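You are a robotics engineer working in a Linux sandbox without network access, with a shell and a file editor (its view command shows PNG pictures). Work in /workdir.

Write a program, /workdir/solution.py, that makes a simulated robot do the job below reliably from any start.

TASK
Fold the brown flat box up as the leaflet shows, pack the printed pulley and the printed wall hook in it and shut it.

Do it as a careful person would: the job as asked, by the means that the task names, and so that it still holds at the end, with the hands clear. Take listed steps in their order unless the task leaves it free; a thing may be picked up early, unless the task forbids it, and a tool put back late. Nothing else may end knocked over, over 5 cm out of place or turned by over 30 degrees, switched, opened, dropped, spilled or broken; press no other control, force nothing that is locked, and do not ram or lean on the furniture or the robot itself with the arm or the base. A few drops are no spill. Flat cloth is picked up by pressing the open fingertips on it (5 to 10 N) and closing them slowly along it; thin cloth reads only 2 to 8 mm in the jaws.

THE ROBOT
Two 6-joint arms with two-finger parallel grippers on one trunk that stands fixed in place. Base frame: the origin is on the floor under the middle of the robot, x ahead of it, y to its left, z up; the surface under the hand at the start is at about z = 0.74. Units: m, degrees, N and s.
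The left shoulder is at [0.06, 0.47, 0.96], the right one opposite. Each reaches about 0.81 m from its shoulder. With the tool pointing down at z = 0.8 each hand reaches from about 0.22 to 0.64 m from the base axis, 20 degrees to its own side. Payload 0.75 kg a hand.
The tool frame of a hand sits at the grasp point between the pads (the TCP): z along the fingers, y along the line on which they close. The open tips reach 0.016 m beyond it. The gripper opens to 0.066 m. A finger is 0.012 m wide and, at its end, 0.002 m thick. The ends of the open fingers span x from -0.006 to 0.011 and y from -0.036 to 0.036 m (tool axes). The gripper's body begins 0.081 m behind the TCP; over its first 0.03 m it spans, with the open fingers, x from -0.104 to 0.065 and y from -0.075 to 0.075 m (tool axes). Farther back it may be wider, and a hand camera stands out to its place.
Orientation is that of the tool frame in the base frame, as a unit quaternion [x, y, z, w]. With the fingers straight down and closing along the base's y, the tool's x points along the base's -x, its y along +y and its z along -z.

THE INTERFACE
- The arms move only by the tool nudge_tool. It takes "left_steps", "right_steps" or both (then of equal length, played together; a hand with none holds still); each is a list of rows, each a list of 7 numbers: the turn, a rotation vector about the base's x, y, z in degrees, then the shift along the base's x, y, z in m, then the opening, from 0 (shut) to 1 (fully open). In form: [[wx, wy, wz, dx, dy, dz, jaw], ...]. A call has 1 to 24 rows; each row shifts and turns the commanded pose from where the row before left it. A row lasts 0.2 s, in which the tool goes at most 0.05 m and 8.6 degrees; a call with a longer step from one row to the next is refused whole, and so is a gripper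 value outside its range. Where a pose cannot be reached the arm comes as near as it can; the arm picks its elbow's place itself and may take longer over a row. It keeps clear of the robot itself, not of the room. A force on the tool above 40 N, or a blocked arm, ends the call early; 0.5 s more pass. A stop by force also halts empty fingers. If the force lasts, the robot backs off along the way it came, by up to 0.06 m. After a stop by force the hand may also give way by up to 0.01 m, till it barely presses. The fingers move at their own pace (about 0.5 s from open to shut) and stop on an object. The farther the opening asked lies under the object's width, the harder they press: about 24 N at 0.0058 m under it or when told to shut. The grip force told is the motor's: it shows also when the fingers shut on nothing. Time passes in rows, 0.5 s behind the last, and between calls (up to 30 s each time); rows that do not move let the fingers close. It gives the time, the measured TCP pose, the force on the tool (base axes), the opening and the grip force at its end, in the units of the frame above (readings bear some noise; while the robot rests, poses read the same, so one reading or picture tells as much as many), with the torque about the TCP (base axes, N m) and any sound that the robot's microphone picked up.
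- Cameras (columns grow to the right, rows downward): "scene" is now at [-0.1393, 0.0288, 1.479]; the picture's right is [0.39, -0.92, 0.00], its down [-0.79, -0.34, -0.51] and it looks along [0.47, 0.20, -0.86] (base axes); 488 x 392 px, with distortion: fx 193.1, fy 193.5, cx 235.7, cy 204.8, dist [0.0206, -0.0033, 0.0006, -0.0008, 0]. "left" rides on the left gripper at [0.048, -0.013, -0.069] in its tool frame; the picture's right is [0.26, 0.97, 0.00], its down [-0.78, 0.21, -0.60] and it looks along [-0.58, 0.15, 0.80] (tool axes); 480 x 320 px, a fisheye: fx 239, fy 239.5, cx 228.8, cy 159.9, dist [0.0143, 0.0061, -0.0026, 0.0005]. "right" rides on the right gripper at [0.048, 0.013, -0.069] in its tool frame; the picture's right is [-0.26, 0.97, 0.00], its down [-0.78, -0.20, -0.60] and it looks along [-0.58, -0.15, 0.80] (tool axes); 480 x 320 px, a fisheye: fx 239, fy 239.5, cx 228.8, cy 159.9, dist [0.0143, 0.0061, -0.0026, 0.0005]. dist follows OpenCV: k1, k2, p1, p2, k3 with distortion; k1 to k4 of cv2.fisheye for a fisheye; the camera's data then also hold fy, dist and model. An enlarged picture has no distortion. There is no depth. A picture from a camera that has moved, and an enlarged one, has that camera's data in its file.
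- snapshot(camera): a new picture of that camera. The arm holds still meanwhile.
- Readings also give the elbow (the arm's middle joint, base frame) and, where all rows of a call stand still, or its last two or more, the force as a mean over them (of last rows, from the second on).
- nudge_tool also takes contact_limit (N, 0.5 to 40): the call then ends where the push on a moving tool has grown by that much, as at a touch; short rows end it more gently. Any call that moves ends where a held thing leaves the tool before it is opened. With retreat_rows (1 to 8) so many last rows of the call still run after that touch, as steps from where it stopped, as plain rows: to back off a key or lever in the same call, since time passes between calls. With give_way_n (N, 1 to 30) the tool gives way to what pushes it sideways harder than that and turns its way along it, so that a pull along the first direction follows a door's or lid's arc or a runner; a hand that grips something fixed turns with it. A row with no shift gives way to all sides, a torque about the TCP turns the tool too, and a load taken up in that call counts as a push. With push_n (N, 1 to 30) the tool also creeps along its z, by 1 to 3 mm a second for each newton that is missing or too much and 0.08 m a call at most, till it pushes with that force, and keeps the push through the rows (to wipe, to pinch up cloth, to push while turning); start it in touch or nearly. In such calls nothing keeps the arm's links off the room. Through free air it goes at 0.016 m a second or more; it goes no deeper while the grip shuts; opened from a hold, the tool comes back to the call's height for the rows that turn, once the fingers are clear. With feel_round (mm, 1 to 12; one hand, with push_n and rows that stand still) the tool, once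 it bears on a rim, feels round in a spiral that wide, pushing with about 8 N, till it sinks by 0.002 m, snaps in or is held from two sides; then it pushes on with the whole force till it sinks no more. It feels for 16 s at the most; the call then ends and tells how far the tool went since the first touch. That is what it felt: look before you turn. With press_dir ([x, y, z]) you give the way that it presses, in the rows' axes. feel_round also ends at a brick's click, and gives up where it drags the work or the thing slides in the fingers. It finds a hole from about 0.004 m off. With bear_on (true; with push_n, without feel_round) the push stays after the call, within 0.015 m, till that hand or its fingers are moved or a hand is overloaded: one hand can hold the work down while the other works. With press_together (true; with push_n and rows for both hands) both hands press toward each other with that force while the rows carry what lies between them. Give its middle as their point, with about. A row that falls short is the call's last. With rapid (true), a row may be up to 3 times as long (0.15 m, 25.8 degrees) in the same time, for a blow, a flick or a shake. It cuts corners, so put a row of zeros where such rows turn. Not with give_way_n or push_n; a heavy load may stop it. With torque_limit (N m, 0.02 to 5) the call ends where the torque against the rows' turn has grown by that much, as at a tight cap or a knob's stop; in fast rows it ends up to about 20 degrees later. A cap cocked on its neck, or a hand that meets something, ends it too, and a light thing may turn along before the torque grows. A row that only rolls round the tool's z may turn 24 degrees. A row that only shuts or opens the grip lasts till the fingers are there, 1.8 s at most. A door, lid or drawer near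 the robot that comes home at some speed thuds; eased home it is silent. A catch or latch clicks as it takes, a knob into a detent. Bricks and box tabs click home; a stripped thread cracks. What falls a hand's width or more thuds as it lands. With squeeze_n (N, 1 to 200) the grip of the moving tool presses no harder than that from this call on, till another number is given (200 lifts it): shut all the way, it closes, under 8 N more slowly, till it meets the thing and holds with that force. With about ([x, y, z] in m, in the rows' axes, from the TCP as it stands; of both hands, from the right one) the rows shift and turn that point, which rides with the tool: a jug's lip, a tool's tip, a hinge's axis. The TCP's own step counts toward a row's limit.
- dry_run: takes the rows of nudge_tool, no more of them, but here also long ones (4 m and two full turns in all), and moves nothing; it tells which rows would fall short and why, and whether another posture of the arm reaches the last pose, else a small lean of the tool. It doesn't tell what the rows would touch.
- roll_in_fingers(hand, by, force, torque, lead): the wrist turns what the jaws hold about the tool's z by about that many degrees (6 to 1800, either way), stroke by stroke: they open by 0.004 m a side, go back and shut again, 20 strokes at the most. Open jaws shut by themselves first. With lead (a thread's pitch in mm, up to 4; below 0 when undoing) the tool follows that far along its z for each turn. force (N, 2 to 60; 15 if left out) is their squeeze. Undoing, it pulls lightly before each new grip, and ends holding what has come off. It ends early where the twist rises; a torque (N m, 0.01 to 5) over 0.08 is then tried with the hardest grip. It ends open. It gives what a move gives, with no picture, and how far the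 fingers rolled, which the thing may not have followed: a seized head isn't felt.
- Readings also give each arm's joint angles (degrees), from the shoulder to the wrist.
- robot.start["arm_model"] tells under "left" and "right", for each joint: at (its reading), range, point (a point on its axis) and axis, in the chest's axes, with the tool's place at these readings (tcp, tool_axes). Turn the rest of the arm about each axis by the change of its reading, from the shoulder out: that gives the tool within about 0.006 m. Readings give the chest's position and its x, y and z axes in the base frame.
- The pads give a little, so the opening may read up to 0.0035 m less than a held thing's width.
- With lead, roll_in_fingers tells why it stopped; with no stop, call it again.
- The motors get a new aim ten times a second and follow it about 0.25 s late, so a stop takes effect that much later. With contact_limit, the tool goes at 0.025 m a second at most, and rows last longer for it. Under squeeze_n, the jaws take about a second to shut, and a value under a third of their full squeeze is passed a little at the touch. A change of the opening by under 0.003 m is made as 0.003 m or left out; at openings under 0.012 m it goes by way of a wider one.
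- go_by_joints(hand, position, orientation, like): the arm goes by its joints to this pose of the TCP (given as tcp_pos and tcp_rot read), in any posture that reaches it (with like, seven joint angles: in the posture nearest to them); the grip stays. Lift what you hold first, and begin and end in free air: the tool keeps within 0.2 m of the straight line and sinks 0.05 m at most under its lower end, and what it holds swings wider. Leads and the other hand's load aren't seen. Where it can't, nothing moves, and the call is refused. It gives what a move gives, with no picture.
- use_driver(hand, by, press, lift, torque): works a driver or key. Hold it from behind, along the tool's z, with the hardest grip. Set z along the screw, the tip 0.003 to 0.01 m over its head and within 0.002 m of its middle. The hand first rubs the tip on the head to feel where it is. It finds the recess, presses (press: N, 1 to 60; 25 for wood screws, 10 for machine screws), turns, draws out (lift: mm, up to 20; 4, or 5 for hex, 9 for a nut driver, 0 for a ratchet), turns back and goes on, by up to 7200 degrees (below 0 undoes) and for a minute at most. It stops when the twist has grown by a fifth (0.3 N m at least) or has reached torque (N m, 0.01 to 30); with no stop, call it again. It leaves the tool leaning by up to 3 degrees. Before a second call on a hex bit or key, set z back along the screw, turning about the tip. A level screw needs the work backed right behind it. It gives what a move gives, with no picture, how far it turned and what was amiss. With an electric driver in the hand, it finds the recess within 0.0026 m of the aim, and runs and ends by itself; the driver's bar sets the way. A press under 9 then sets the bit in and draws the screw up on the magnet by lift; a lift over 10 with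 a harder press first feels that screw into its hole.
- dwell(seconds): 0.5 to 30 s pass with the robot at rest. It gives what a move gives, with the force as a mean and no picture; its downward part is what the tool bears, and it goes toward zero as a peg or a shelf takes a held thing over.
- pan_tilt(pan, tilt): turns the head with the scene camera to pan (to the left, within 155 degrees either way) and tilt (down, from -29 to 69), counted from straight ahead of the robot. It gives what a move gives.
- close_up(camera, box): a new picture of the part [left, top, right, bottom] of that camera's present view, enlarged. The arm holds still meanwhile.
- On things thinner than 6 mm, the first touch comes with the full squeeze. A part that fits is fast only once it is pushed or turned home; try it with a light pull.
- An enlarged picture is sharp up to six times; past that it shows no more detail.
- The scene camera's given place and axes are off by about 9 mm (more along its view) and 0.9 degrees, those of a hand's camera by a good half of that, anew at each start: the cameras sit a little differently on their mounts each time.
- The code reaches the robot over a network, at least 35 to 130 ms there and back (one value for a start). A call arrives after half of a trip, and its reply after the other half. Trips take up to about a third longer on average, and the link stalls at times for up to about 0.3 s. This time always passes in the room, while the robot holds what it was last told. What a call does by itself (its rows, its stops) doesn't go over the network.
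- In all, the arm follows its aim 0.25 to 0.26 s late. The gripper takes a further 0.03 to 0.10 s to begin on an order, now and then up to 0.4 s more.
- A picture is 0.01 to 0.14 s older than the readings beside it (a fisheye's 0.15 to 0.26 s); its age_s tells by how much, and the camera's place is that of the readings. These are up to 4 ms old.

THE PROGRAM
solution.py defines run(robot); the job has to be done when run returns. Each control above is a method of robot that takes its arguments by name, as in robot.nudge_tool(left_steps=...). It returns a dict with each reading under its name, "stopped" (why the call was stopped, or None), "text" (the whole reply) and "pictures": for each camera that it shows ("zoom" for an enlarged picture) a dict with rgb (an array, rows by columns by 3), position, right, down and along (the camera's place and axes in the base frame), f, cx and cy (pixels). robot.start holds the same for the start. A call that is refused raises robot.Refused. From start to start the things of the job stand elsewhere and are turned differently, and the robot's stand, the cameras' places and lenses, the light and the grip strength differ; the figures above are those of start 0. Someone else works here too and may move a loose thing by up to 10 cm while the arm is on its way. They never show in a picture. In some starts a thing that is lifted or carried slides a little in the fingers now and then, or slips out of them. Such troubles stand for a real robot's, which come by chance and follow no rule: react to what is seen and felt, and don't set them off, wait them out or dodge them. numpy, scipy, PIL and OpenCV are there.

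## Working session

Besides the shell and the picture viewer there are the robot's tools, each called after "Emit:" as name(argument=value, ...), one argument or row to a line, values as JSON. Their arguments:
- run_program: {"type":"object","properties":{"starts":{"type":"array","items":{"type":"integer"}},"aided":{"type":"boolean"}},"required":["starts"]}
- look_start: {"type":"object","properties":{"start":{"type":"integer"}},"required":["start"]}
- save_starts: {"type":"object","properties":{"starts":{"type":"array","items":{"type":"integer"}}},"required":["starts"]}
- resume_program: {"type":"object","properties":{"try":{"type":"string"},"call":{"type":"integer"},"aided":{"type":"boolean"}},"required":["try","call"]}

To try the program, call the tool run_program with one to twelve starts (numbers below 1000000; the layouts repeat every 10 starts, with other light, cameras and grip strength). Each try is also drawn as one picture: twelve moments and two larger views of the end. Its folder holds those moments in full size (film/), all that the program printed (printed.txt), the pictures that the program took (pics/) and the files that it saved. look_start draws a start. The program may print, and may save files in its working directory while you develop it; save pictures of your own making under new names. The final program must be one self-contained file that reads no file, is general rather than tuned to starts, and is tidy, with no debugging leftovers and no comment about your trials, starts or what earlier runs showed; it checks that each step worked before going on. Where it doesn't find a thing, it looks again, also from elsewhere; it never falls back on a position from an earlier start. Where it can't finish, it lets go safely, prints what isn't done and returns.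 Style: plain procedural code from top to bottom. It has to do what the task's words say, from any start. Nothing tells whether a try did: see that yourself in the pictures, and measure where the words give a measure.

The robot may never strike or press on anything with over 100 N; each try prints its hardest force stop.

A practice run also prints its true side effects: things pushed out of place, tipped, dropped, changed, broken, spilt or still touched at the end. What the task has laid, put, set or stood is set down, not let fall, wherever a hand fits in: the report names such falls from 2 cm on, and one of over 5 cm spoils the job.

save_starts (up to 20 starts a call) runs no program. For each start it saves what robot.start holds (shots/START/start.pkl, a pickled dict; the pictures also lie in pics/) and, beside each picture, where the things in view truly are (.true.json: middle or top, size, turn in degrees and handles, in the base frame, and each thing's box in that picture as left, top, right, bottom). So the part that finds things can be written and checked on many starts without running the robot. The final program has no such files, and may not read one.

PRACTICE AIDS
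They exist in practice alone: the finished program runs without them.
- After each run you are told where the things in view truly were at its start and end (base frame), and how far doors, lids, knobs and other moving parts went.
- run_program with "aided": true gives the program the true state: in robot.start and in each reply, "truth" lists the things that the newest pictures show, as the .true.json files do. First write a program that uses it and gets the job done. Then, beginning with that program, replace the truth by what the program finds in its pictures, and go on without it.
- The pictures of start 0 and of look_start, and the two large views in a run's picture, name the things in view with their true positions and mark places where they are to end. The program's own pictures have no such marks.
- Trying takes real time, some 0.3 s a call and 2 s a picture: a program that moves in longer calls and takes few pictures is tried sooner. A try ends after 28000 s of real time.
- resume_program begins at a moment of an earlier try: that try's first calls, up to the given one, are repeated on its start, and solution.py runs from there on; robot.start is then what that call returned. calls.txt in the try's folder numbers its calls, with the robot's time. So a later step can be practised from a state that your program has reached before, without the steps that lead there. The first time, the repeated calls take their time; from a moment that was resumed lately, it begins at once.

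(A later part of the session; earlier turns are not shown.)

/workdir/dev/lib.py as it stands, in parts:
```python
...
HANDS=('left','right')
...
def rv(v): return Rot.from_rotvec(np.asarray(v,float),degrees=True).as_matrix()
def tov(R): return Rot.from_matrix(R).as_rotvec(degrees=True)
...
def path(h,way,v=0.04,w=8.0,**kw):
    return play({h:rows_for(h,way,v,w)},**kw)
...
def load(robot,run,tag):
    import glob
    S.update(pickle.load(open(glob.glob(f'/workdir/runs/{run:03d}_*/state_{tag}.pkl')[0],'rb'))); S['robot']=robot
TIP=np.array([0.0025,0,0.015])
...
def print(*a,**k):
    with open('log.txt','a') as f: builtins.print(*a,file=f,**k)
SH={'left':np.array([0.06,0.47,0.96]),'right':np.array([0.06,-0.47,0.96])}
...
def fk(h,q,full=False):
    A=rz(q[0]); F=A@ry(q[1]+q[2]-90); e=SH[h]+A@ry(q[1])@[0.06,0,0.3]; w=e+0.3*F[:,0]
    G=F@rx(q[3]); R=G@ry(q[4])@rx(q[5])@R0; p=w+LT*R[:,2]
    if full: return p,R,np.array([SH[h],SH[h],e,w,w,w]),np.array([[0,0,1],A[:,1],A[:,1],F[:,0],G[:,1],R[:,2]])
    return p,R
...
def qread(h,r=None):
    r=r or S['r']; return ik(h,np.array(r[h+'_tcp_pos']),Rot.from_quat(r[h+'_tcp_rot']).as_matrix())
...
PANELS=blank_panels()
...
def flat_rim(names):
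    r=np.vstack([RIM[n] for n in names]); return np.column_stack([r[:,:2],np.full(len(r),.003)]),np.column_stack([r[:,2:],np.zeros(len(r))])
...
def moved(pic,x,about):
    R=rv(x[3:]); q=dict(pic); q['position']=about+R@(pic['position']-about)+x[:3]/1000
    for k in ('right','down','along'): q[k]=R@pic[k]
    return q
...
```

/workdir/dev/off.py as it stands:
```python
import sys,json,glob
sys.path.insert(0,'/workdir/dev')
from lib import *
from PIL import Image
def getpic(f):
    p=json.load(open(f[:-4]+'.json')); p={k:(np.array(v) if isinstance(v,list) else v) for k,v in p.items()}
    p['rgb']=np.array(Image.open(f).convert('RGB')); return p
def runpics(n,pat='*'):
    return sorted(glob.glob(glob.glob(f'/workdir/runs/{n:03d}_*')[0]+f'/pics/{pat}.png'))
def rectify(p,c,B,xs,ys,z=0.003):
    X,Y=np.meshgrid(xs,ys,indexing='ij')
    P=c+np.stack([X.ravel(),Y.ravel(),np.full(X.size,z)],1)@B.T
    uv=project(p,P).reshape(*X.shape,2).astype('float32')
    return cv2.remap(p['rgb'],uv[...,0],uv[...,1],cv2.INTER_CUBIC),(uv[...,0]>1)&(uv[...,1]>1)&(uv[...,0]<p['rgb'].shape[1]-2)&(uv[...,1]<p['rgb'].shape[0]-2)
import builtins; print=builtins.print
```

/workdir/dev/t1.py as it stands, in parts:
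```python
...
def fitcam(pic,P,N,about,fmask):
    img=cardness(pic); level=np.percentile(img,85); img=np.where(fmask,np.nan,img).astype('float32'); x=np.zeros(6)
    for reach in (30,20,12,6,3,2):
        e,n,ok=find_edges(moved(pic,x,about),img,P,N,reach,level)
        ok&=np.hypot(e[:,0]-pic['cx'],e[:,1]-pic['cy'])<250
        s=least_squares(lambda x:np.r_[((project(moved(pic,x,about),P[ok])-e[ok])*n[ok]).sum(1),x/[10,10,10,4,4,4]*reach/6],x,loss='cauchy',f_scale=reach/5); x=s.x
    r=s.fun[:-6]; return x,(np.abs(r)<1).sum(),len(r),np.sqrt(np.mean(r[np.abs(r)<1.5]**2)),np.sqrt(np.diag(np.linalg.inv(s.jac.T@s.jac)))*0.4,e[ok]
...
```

Emit:
run_program(
  starts=[6,13],
  aided=true,
)

```text
start 6: the program ran to its end; ended at 265 s after 202 calls; force stops 0; side effects: none; picture: runs/010_start6/film.png
truly, at the start (base frame, m): brown flat box middle [0.434, 0.014, 0.741], turned 170.0 degrees; printed pulley middle [0.653, 0.134, 0.749], turned 99.0 degrees; brown flat box inside top [0.434, 0.012, 0.743], turned 170.0 degrees; printed wall hook middle [0.566, -0.216, 0.749], turned -100.0 degrees; brown flat box lid middle [0.4, -0.18, 0.741], turned to 0.0 degrees (shut 90.0, open 0.0); brown flat box lid flap middle [0.384, -0.269, 0.741], turned to 0.0 degrees (shut 90.0, open 0.0); brown flat box right lid wing middle [0.306, -0.166, 0.741], turned to 0.0 degrees (shut 90.0, open 0.0); planet gear middle [0.385, 0.695, 0.752], turned 101.0 degrees; brown flat box left lid wing middle [0.494, -0.199, 0.741], turned to 0.0 degrees (shut 90.0, open 0.0); brown flat box back wall middle [0.417, -0.086, 0.741], turned to -0.0 degrees (shut 90.0, open 0.0); planet gear middle [0.41, 0.772, 0.752], turned 112.0 degrees; brown flat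 box right back ear middle [0.313, -0.067, 0.741], turned to 0.0 degrees (shut 90.0, open 0.0); brown flat box left back ear middle [0.521, -0.103, 0.741], turned to 0.0 degrees (shut 90.0, open 0.0); sun gear middle [0.385, 0.535, 0.769], turned -83.0 degrees; brown flat box right side middle [0.33, 0.032, 0.741], turned to -0.0 degrees (shut 90.0, open 0.0); ring gear middle [0.56, 0.715, 0.748], turned -90.0 degrees
truly, at the end (base frame, m): brown flat box middle [0.434, 0.014, 0.741], turned 170.0 degrees; printed pulley middle [0.653, 0.134, 0.749], turned 99.0 degrees; brown flat box inside top [0.434, 0.012, 0.743], turned 170.0 degrees; printed wall hook middle [0.566, -0.216, 0.749], turned -100.0 degrees; brown flat box right back ear middle [0.313, -0.067, 0.741], turned to 0.0 degrees (shut 90.0, open 0.0); brown flat box back wall middle [0.417, -0.086, 0.741], turned to -0.0 degrees (shut 90.0, open 0.0); brown flat box right side middle [0.33, 0.032, 0.741], turned to -0.0 degrees (shut 90.0, open 0.0); brown flat box right lid wing middle [0.306, -0.166, 0.741], turned to 0.0 degrees (shut 90.0, open 0.0); brown flat box lid middle [0.4, -0.18, 0.741], turned to 0.0 degrees (shut 90.0, open 0.0); brown flat box left back ear middle [0.521, -0.103, 0.741], turned to 0.0 degrees (shut 90.0, open 0.0); brown flat box left side middle [0.538, -0.005, 0.741], turned to -0.0 degrees (shut 90.0, open 0.0); brown flat box right front ear middle [0.348, 0.133, 0.741], turned to -0.0 degrees (shut 90.0, open 0.0); brown flat box front wall middle [0.452, 0.113, 0.741], turned to -0.0 degrees (shut 90.0, open 0.0); brown flat box left lid wing middle [0.494, -0.199, 0.741], turned to 0.0 degrees (shut 90.0, open 0.0); brown flat box wall top middle [0.456,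 0.14, 0.741], turned to -0.0 degrees (shut 90.0, open 0.0); brown flat box lid flap middle [0.384, -0.269, 0.741], turned to 0.0 degrees (shut 90.0, open 0.0)
truly, parts that move: brown flat box lid turns from 90 (shut) to 0 (open) degrees: 0 at the start, 0 to 0 on the way, 0 at the end; brown flat box lid flap turns from 90 (shut) to 0 (open) degrees: 0 at the start, 0 to 0 on the way, 0 at the end; brown flat box right lid wing turns from 90 (shut) to 0 (open) degrees: 0 at the start, 0 to 0 on the way, 0 at the end; brown flat box left lid wing turns from 90 (shut) to 0 (open) degrees: 0 at the start, 0 to 0 on the way, 0 at the end; brown flat box back wall turns from 90 (shut) to 0 (open) degrees: -0 at the start, -0 to -0 on the way, -0 at the end; brown flat box right back ear turns from 90 (shut) to 0 (open) degrees: 0 at the start, 0 to 0 on the way, 0 at the end; brown flat box left back ear turns from 90 (shut) to 0 (open) degrees: 0 at the start, 0 to 0 on the way, 0 at the end; brown flat box right side turns from 90 (shut) to 0 (open) degrees: -0 at the start, -0 to -0 on the way, -0 at the end

start 13: the program ran to its end; ended at 264 s after 205 calls; force stops 0; side effects: none; picture: runs/010_start13/film.png
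truly, at the start (base frame, m): brown flat box middle [0.462, -0.088, 0.741], turned 173.0 degrees; printed pulley middle [0.556, 0.155, 0.749], turned 78.0 degrees; brown flat box inside top [0.462, -0.089, 0.743], turned 173.0 degrees; printed wall hook middle [0.621, -0.204, 0.749], turned -94.0 degrees; planet gear middle [0.385, 0.695, 0.752], turned 101.0 degrees; planet gear middle [0.41, 0.772, 0.752], turned 112.0 degrees; brown flat box right lid wing middle [0.342, -0.273, 0.741], turned to 0.0 degrees (shut 90.0, open 0.0); brown flat box lid middle [0.437, -0.282, 0.741], turned to 0.0 degrees (shut 90.0, open 0.0); brown flat box back wall middle [0.449, -0.188, 0.741], turned to -0.0 degrees (shut 90.0, open 0.0); brown flat box right back ear middle [0.345, -0.174, 0.741], turned to 0.0 degrees (shut 90.0, open 0.0); sun gear middle [0.385, 0.535, 0.769], turned -83.0 degrees; brown flat box lid flap middle [0.426, -0.373, 0.741], turned to 0.0 degrees (shut 90.0, open 0.0); brown flat box left lid wing middle [0.532, -0.297, 0.741], turned to 0.0 degrees (shut 90.0, open 0.0); brown flat box right side middle [0.357, -0.074, 0.741], turned to -0.0 degrees (shut 90.0, open 0.0); brown flat box left back ear middle [0.554, -0.2, 0.741], turned to 0.0 degrees (shut 90.0, open 0.0); ring gear middle [0.56, 0.715, 0.748], turned -90.0 degrees
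truly, at the end (base frame, m): brown flat box middle [0.462, -0.088, 0.741], turned 173.0 degrees; printed pulley middle [0.556, 0.155, 0.749], turned 78.0 degrees; brown flat box inside top [0.462, -0.089, 0.743], turned 173.0 degrees; printed wall hook middle [0.621, -0.204, 0.749], turned -94.0 degrees; brown flat box front wall middle [0.475, 0.012, 0.741], turned to -0.0 degrees (shut 90.0, open 0.0); brown flat box right side middle [0.357, -0.074, 0.741], turned to -0.0 degrees (shut 90.0, open 0.0); brown flat box right front ear middle [0.37, 0.027, 0.741], turned to -0.0 degrees (shut 90.0, open 0.0); brown flat box wall top middle [0.478, 0.039, 0.741], turned to 0.0 degrees (shut 90.0, open 0.0); brown flat box inner wall middle [0.482, 0.066, 0.741], turned to 0.0 degrees (shut 90.0, open 0.0); brown flat box back wall middle [0.449, -0.188, 0.741], turned to -0.0 degrees (shut 90.0, open 0.0); brown flat box left side middle [0.567, -0.101, 0.741], turned to -0.0 degrees (shut 90.0, open 0.0); brown flat box right back ear middle [0.345, -0.174, 0.741], turned to 0.0 degrees (shut 90.0, open 0.0); brown flat box left front ear middle [0.58, 0.001, 0.741], turned to -0.0 degrees (shut 90.0, open 0.0); brown flat box left back ear middle [0.554, -0.2, 0.741], turned to 0.0 degrees (shut 90.0, open 0.0); pin cap middle [0.375, 0.455, 0.746], turned 90.0 degrees; pin cap middle [0.375, 0.4, 0.746], turned 90.0 degrees
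truly, parts that move: brown flat box right lid wing turns from 90 (shut) to 0 (open) degrees: 0 at the start, 0 to 0 on the way, 0 at the end; brown flat box lid turns from 90 (shut) to 0 (open) degrees: 0 at the start, 0 to 0 on the way, 0 at the end; brown flat box back wall turns from 90 (shut) to 0 (open) degrees: -0 at the start, -0 to -0 on the way, -0 at the end; brown flat box right back ear turns from 90 (shut) to 0 (open) degrees: 0 at the start, 0 to 0 on the way, 0 at the end; brown flat box lid flap turns from 90 (shut) to 0 (open) degrees: 0 at the start, 0 to 0 on the way, 0 at the end; brown flat box left lid wing turns from 90 (shut) to 0 (open) degrees: 0 at the start, 0 to 0 on the way, 0 at the end; brown flat box right side turns from 90 (shut) to 0 (open) degrees: -0 at the start, -0 to -0 on the way, -0 at the end; brown flat box left back ear turns from 90 (shut) to 0 (open) degrees: 0 at the start, 0 to 0 on the way, 0 at the end
```

```bash
cd /workdir; cat runs/010*/log.txt | cut -c1-200 | head -5; python3 - <<'EOF'
import sys; sys.path.insert(0,'/workdir/dev')
from t1 import *
out={}
for run in sorted(glob.glob('runs/010*')):
  D,pics,T,(c,B)=pickle.load(open(run+'/data.pkl','rb')); P,N=flat_rim(PANELS); P=c+P@B.T; N=N@B.T
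  for h in HANDS:
    d=[x for x in D if x[0]==h]; qm=np.array([qread(h,x[3]) for x in d]); qd=np.array([x[4] for x in d]); dr=np.array([x[5] for x in d])
    e=np.array([fk(h,a)[0]-fk(h,b)[0] for a,b in zip(qm,qd)])*1000
    print(run,h,'q err',(qm-qd).mean(0).round(2),(qm-qd).std(0).round(2),'slope',((qm-qd-(qm-qd).mean(0))*dr).mean(0).round(2),'pos',e.mean(0).round(1),e.std(0).round(1))
    st=np.array([p['rgb'].max(2) for g,i,p in pics if g==h]); fm=cv2.dilate((np.percentile(st,80,axis=0)<0.55*np.percentile(st,80)).astype('uint8'),np.ones((5,5)))>0
    L=[]
    for g,i,p in [x for x in pics if x[0]==h][:-1]:
        r=D[i][3]; t=np.array(r[h+'_tcp_pos']); R=Rot.from_quat(r[h+'_tcp_rot']).as_matrix()
        try: x,a,b,rms,sd,e=fitcam(p,P,N,t+R@TIP,fm)
        except Exception: continue
        if a>50 and a>0.9*b and sd[:3].max()<1: L.append((qread(h,r),t,R,moved(p,x,t+R@TIP),p,D[i][5],sd))
    out[run,h]=L; print('   good',len(L))
pickle.dump(out,open('/tmp/cal.pkl','wb'))
EOF
```

```text
runs/010_start13 left q err [-0.05 -0.13  0.17  0.87  0.28 -0.75] [0.28 0.86 1.77 1.32 1.58 1.33] slope [0.03 0.09 0.04 0.25 0.04 0.36] pos [ 0.5  1.8 -0.2] [1.  1.  1.9]
   good 13
runs/010_start13 right q err [-0.09 -0.65 -0.15  0.23  0.24 -0.15] [0.31 0.75 0.95 0.78 1.03 0.67] slope [0.13 0.27 0.11 0.22 0.19 0.13] pos [0.4 0.2 5.8] [1.1 0.9 3.1]
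   good 12
runs/010_start6 left q err [-0.16 -0.16  0.03  0.42  0.17 -0.52] [0.25 0.5  0.92 0.96 1.1  0.9 ] slope [0.05 0.05 0.1  0.2  0.05 0.16] pos [-0.6  0.1  1. ] [0.8 0.9 2.4]
   good 18
runs/010_start6 right q err [-0.19 -0.46 -0.22  0.47  0.5  -0.3 ] [0.35 0.57 0.87 1.32 1.03 1.3 ] slope [0.1  0.22 0.19 0.22 0.11 0.17] pos [-0.2 -0.3  4.7] [0.8 0.8 2. ]
   good 22cat: 'runs/010*/log.txt': No such file or directory
```

```bash
cd /workdir; cat > dev/t2.py <<'EOF'
import sys; sys.path.insert(0,'/workdir/dev')
from off import *
from scipy.optimize import least_squares
out=pickle.load(open('/tmp/cal.pkl','rb'))
def grav(h,q):
    p,R,O,A=fk(h,q,True); e,w=O[2],O[3]
    ms=[(1,0.80,SH[h]+0.7*(e-SH[h])),(2,0.32,e+0.35*(w-e)),(3,0.41,e+0.85*(w-e)),(4,0.115,w+0.045*R[:,2]),(5,0.42,p+R@[-0.034,0,-0.105]),(5,0.17,p+R@[0,0,-0.045])]
    return np.array([sum(m*np.cross(c-O[j],[0,0,-9.81])@A[j] for k,m,c in ms if k>=j) for j in range(6)])
def camR(p): return np.column_stack([p['right'],p['down'],p['along']])
for mode in (0,1,2,3):
  print('mode',mode)
  for (run,h),L in out.items():
    G=np.array([grav(h,l[0]) for l in L])
    def res(x):
        r=[]
        for (q,t,R,pt,p,dr,sd),g in zip(L,G):
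            dq=x[:6].copy()
            if mode>=1: dq+=x[15:21]*g
            if mode>=2: dq+=x[21:27]*np.tanh(g/0.03)
            if mode>=3: dq+=x[27:33]*dr
            t2,R2=fk(h,q+dq); cp=R.T@(p['position']-t)+x[6:9]/1000; cR=rv(x[9:12])@R.T@camR(p)
            a=rv([0,0,x[14]]); c0=np.array([0.45,0,0.74])
            r+=[(t2+R2@cp-(a@(pt['position']-c0)+c0+[x[12]/1000,x[13]/1000,0]))*1000,tov(R2@cR@(a@camR(pt)).T)*3]
        return np.r_[np.concatenate(r),x[:6]/3,x[6:9]/3,x[9:12]/0.4,x[12:15]/0.3,x[15:]/3]
    s=least_squares(res,np.zeros(33)); x=s.x; r=s.fun[:len(L)*6].reshape(-1,6)
    print(run[-7:],h[0],'rms',r.std(0).round(2),'dq',x[:6].round(1),'cam',x[6:12].round(1),*([x[15:21].round(2)] if mode>=1 else []),*([x[21:27].round(2)] if mode>=2 else []),*([x[27:].round(2)] if mode>=3 else []))
print(G.mean(0),G.std(0))
EOF
python3 dev/t2.py
```

```text
mode 0
start13 l rms [1.26 0.87 0.51 0.45 0.45 0.44] dq [ 0.   0.7 -0.7 -0.2  0.3  1.1] cam [-6.4  0.8  2.2  0.3 -0.1  0. ]
start13 r rms [1.14 0.77 0.79 0.46 0.38 0.57] dq [ 1.2 -0.6  1.  -2.2 -3.1  5.4] cam [-6.3  5.2 -2.2 -0.1 -0.7 -0. ]
_start6 l rms [0.7  0.59 0.71 0.22 0.32 0.34] dq [-0.5  0.3 -0.1  1.6  0.1  0.1] cam [ 2.1 -4.3 -2.1 -0.6  0.   0.1]
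_start6 r rms [0.96 0.98 0.75 0.39 0.48 0.24] dq [ 0.2 -0.1  0.2 -1.3  0.2 -1.2] cam [-0.2 -2.5 -1.1  0.3  0.1  0. ]
mode 1
start13 l rms [1.24 0.83 0.52 0.52 0.43 0.42] dq [ 0.   0.3 -0.1 -0.2  0.1  1.1] cam [-6.3  0.8  1.9  0.3 -0.   0. ] [ 0.    0.05 -0.2  -0.39  0.33  1.35]
start13 r rms [1.01 0.71 0.81 0.57 0.54 0.32] dq [ 1.2 -0.5  0.5 -2.1 -3.   5.4] cam [-6.4  5.2 -2.2 -0.1 -0.8 -0. ] [ 0.   -0.01  0.16  0.5  -0.83 -2.49]
_start6 l rms [0.71 0.6  0.66 0.19 0.33 0.32] dq [-0.5  0.3  1.   1.6  0.1  0.1] cam [ 2.3 -4.3 -2.1 -0.6  0.1  0.1] [ 0.    0.01 -0.31 -0.21  0.28 -0.13]
_start6 r rms [0.95 0.96 0.75 0.41 0.49 0.22] dq [ 0.2 -0.2  0.3 -1.3  0.1 -1.1] cam [-0.3 -2.4 -0.9  0.3  0.1  0. ] [ 0.    0.01 -0.01  0.16  0.57 -0.33]
mode 2
start13 l rms [1.24 0.83 0.51 0.52 0.43 0.4 ] dq [ 0.   0.2 -0.  -0.2  0.   1.1] cam [-6.4  0.8  1.9  0.3 -0.1  0. ] [ 0.    0.05 -0.2  -0.62  0.36 -0.36] [-0.    0.16 -0.04  0.05  0.12  0.16]
start13 r rms [0.9  0.73 0.76 0.48 0.59 0.3 ] dq [ 1.2 -0.2  0.6 -2.1 -3.1  5.5] cam [-6.6  5.1 -2.9  0.  -0.8  0. ] [ 0.   -0.02 -0.06 -0.72 -0.31 -0.45] [ 0.   -0.2   0.65  0.22 -0.13 -0.64]
_start6 l rms [0.69 0.6  0.65 0.2  0.36 0.32] dq [-0.5  0.1  0.5  1.6  0.2  0.1] cam [ 2.3 -4.3 -2.1 -0.6  0.1  0.1] [-0.    0.01 -0.33 -0.48  0.33 -0.31] [-0.    0.13  0.53  0.05 -0.14  0.02]
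_start6 r rms [0.95 0.96 0.75 0.42 0.49 0.22] dq [ 0.2 -0.1  0.2 -1.3  0.1 -1.1] cam [-0.3 -2.5 -0.9  0.3  0.1  0. ] [ 0.    0.01 -0.04  0.43  0.55 -0.59] [ 0.   -0.09  0.18 -0.05  0.1   0.02]
mode 3
start13 l rms [1.1  0.89 0.48 0.5  0.45 0.4 ] dq [ 0.   0.2 -0.  -0.2  0.   1. ] cam [-6.3  0.7  0.7  0.3 -0.1  0. ] [-0.    0.06 -0.27 -0.35  0.34 -0.11] [-0.    0.22 -0.02  0.02  0.09  0.13] [-0.06 -0.04 -0.05 -0.01 -0.01 -0.09]
start13 r rms [0.87 0.66 0.72 0.49 0.61 0.34] dq [ 1.2 -0.3  0.9 -2.1 -3.   5.5] cam [-6.6  5.  -2.5  0.1 -0.7  0. ] [ 0.   -0.01 -0.23 -0.54 -0.92 -0.41] [-0.   -0.26  0.95  0.16 -0.14 -0.55] [ 0.07 -0.03 -0.07  0.15 -0.07  0.2 ]
_start6 l rms [0.68 0.58 0.65 0.2  0.38 0.31] dq [-0.5  0.1  0.6  1.6  0.1  0.1] cam [ 2.3 -4.3 -2.  -0.6  0.1  0.1] [ 0.    0.01 -0.38 -0.49  0.38 -0.14] [-0.    0.13  0.62  0.05 -0.07 -0.08] [-0.   -0.01 -0.02 -0.02 -0.05  0.07]
_start6 r rms [0.87 0.9  0.71 0.41 0.48 0.27] dq [ 0.2 -0.1 -0.1 -1.2  0.1 -1.2] cam [-0.  -2.6 -1.4  0.3  0.1  0. ] [-0.    0.02  0.08  0.32  0.13 -0.26] [-0.   -0.07 -0.05 -0.03  0.13 -0.01] [-0.08  0.    0.04 -0.02  0.02 -0.07]
[ 0.      7.1898  3.4328 -0.0262  0.2219  0.0053] [0.     0.7415 0.0799 0.1618 0.0659 0.0475]
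```

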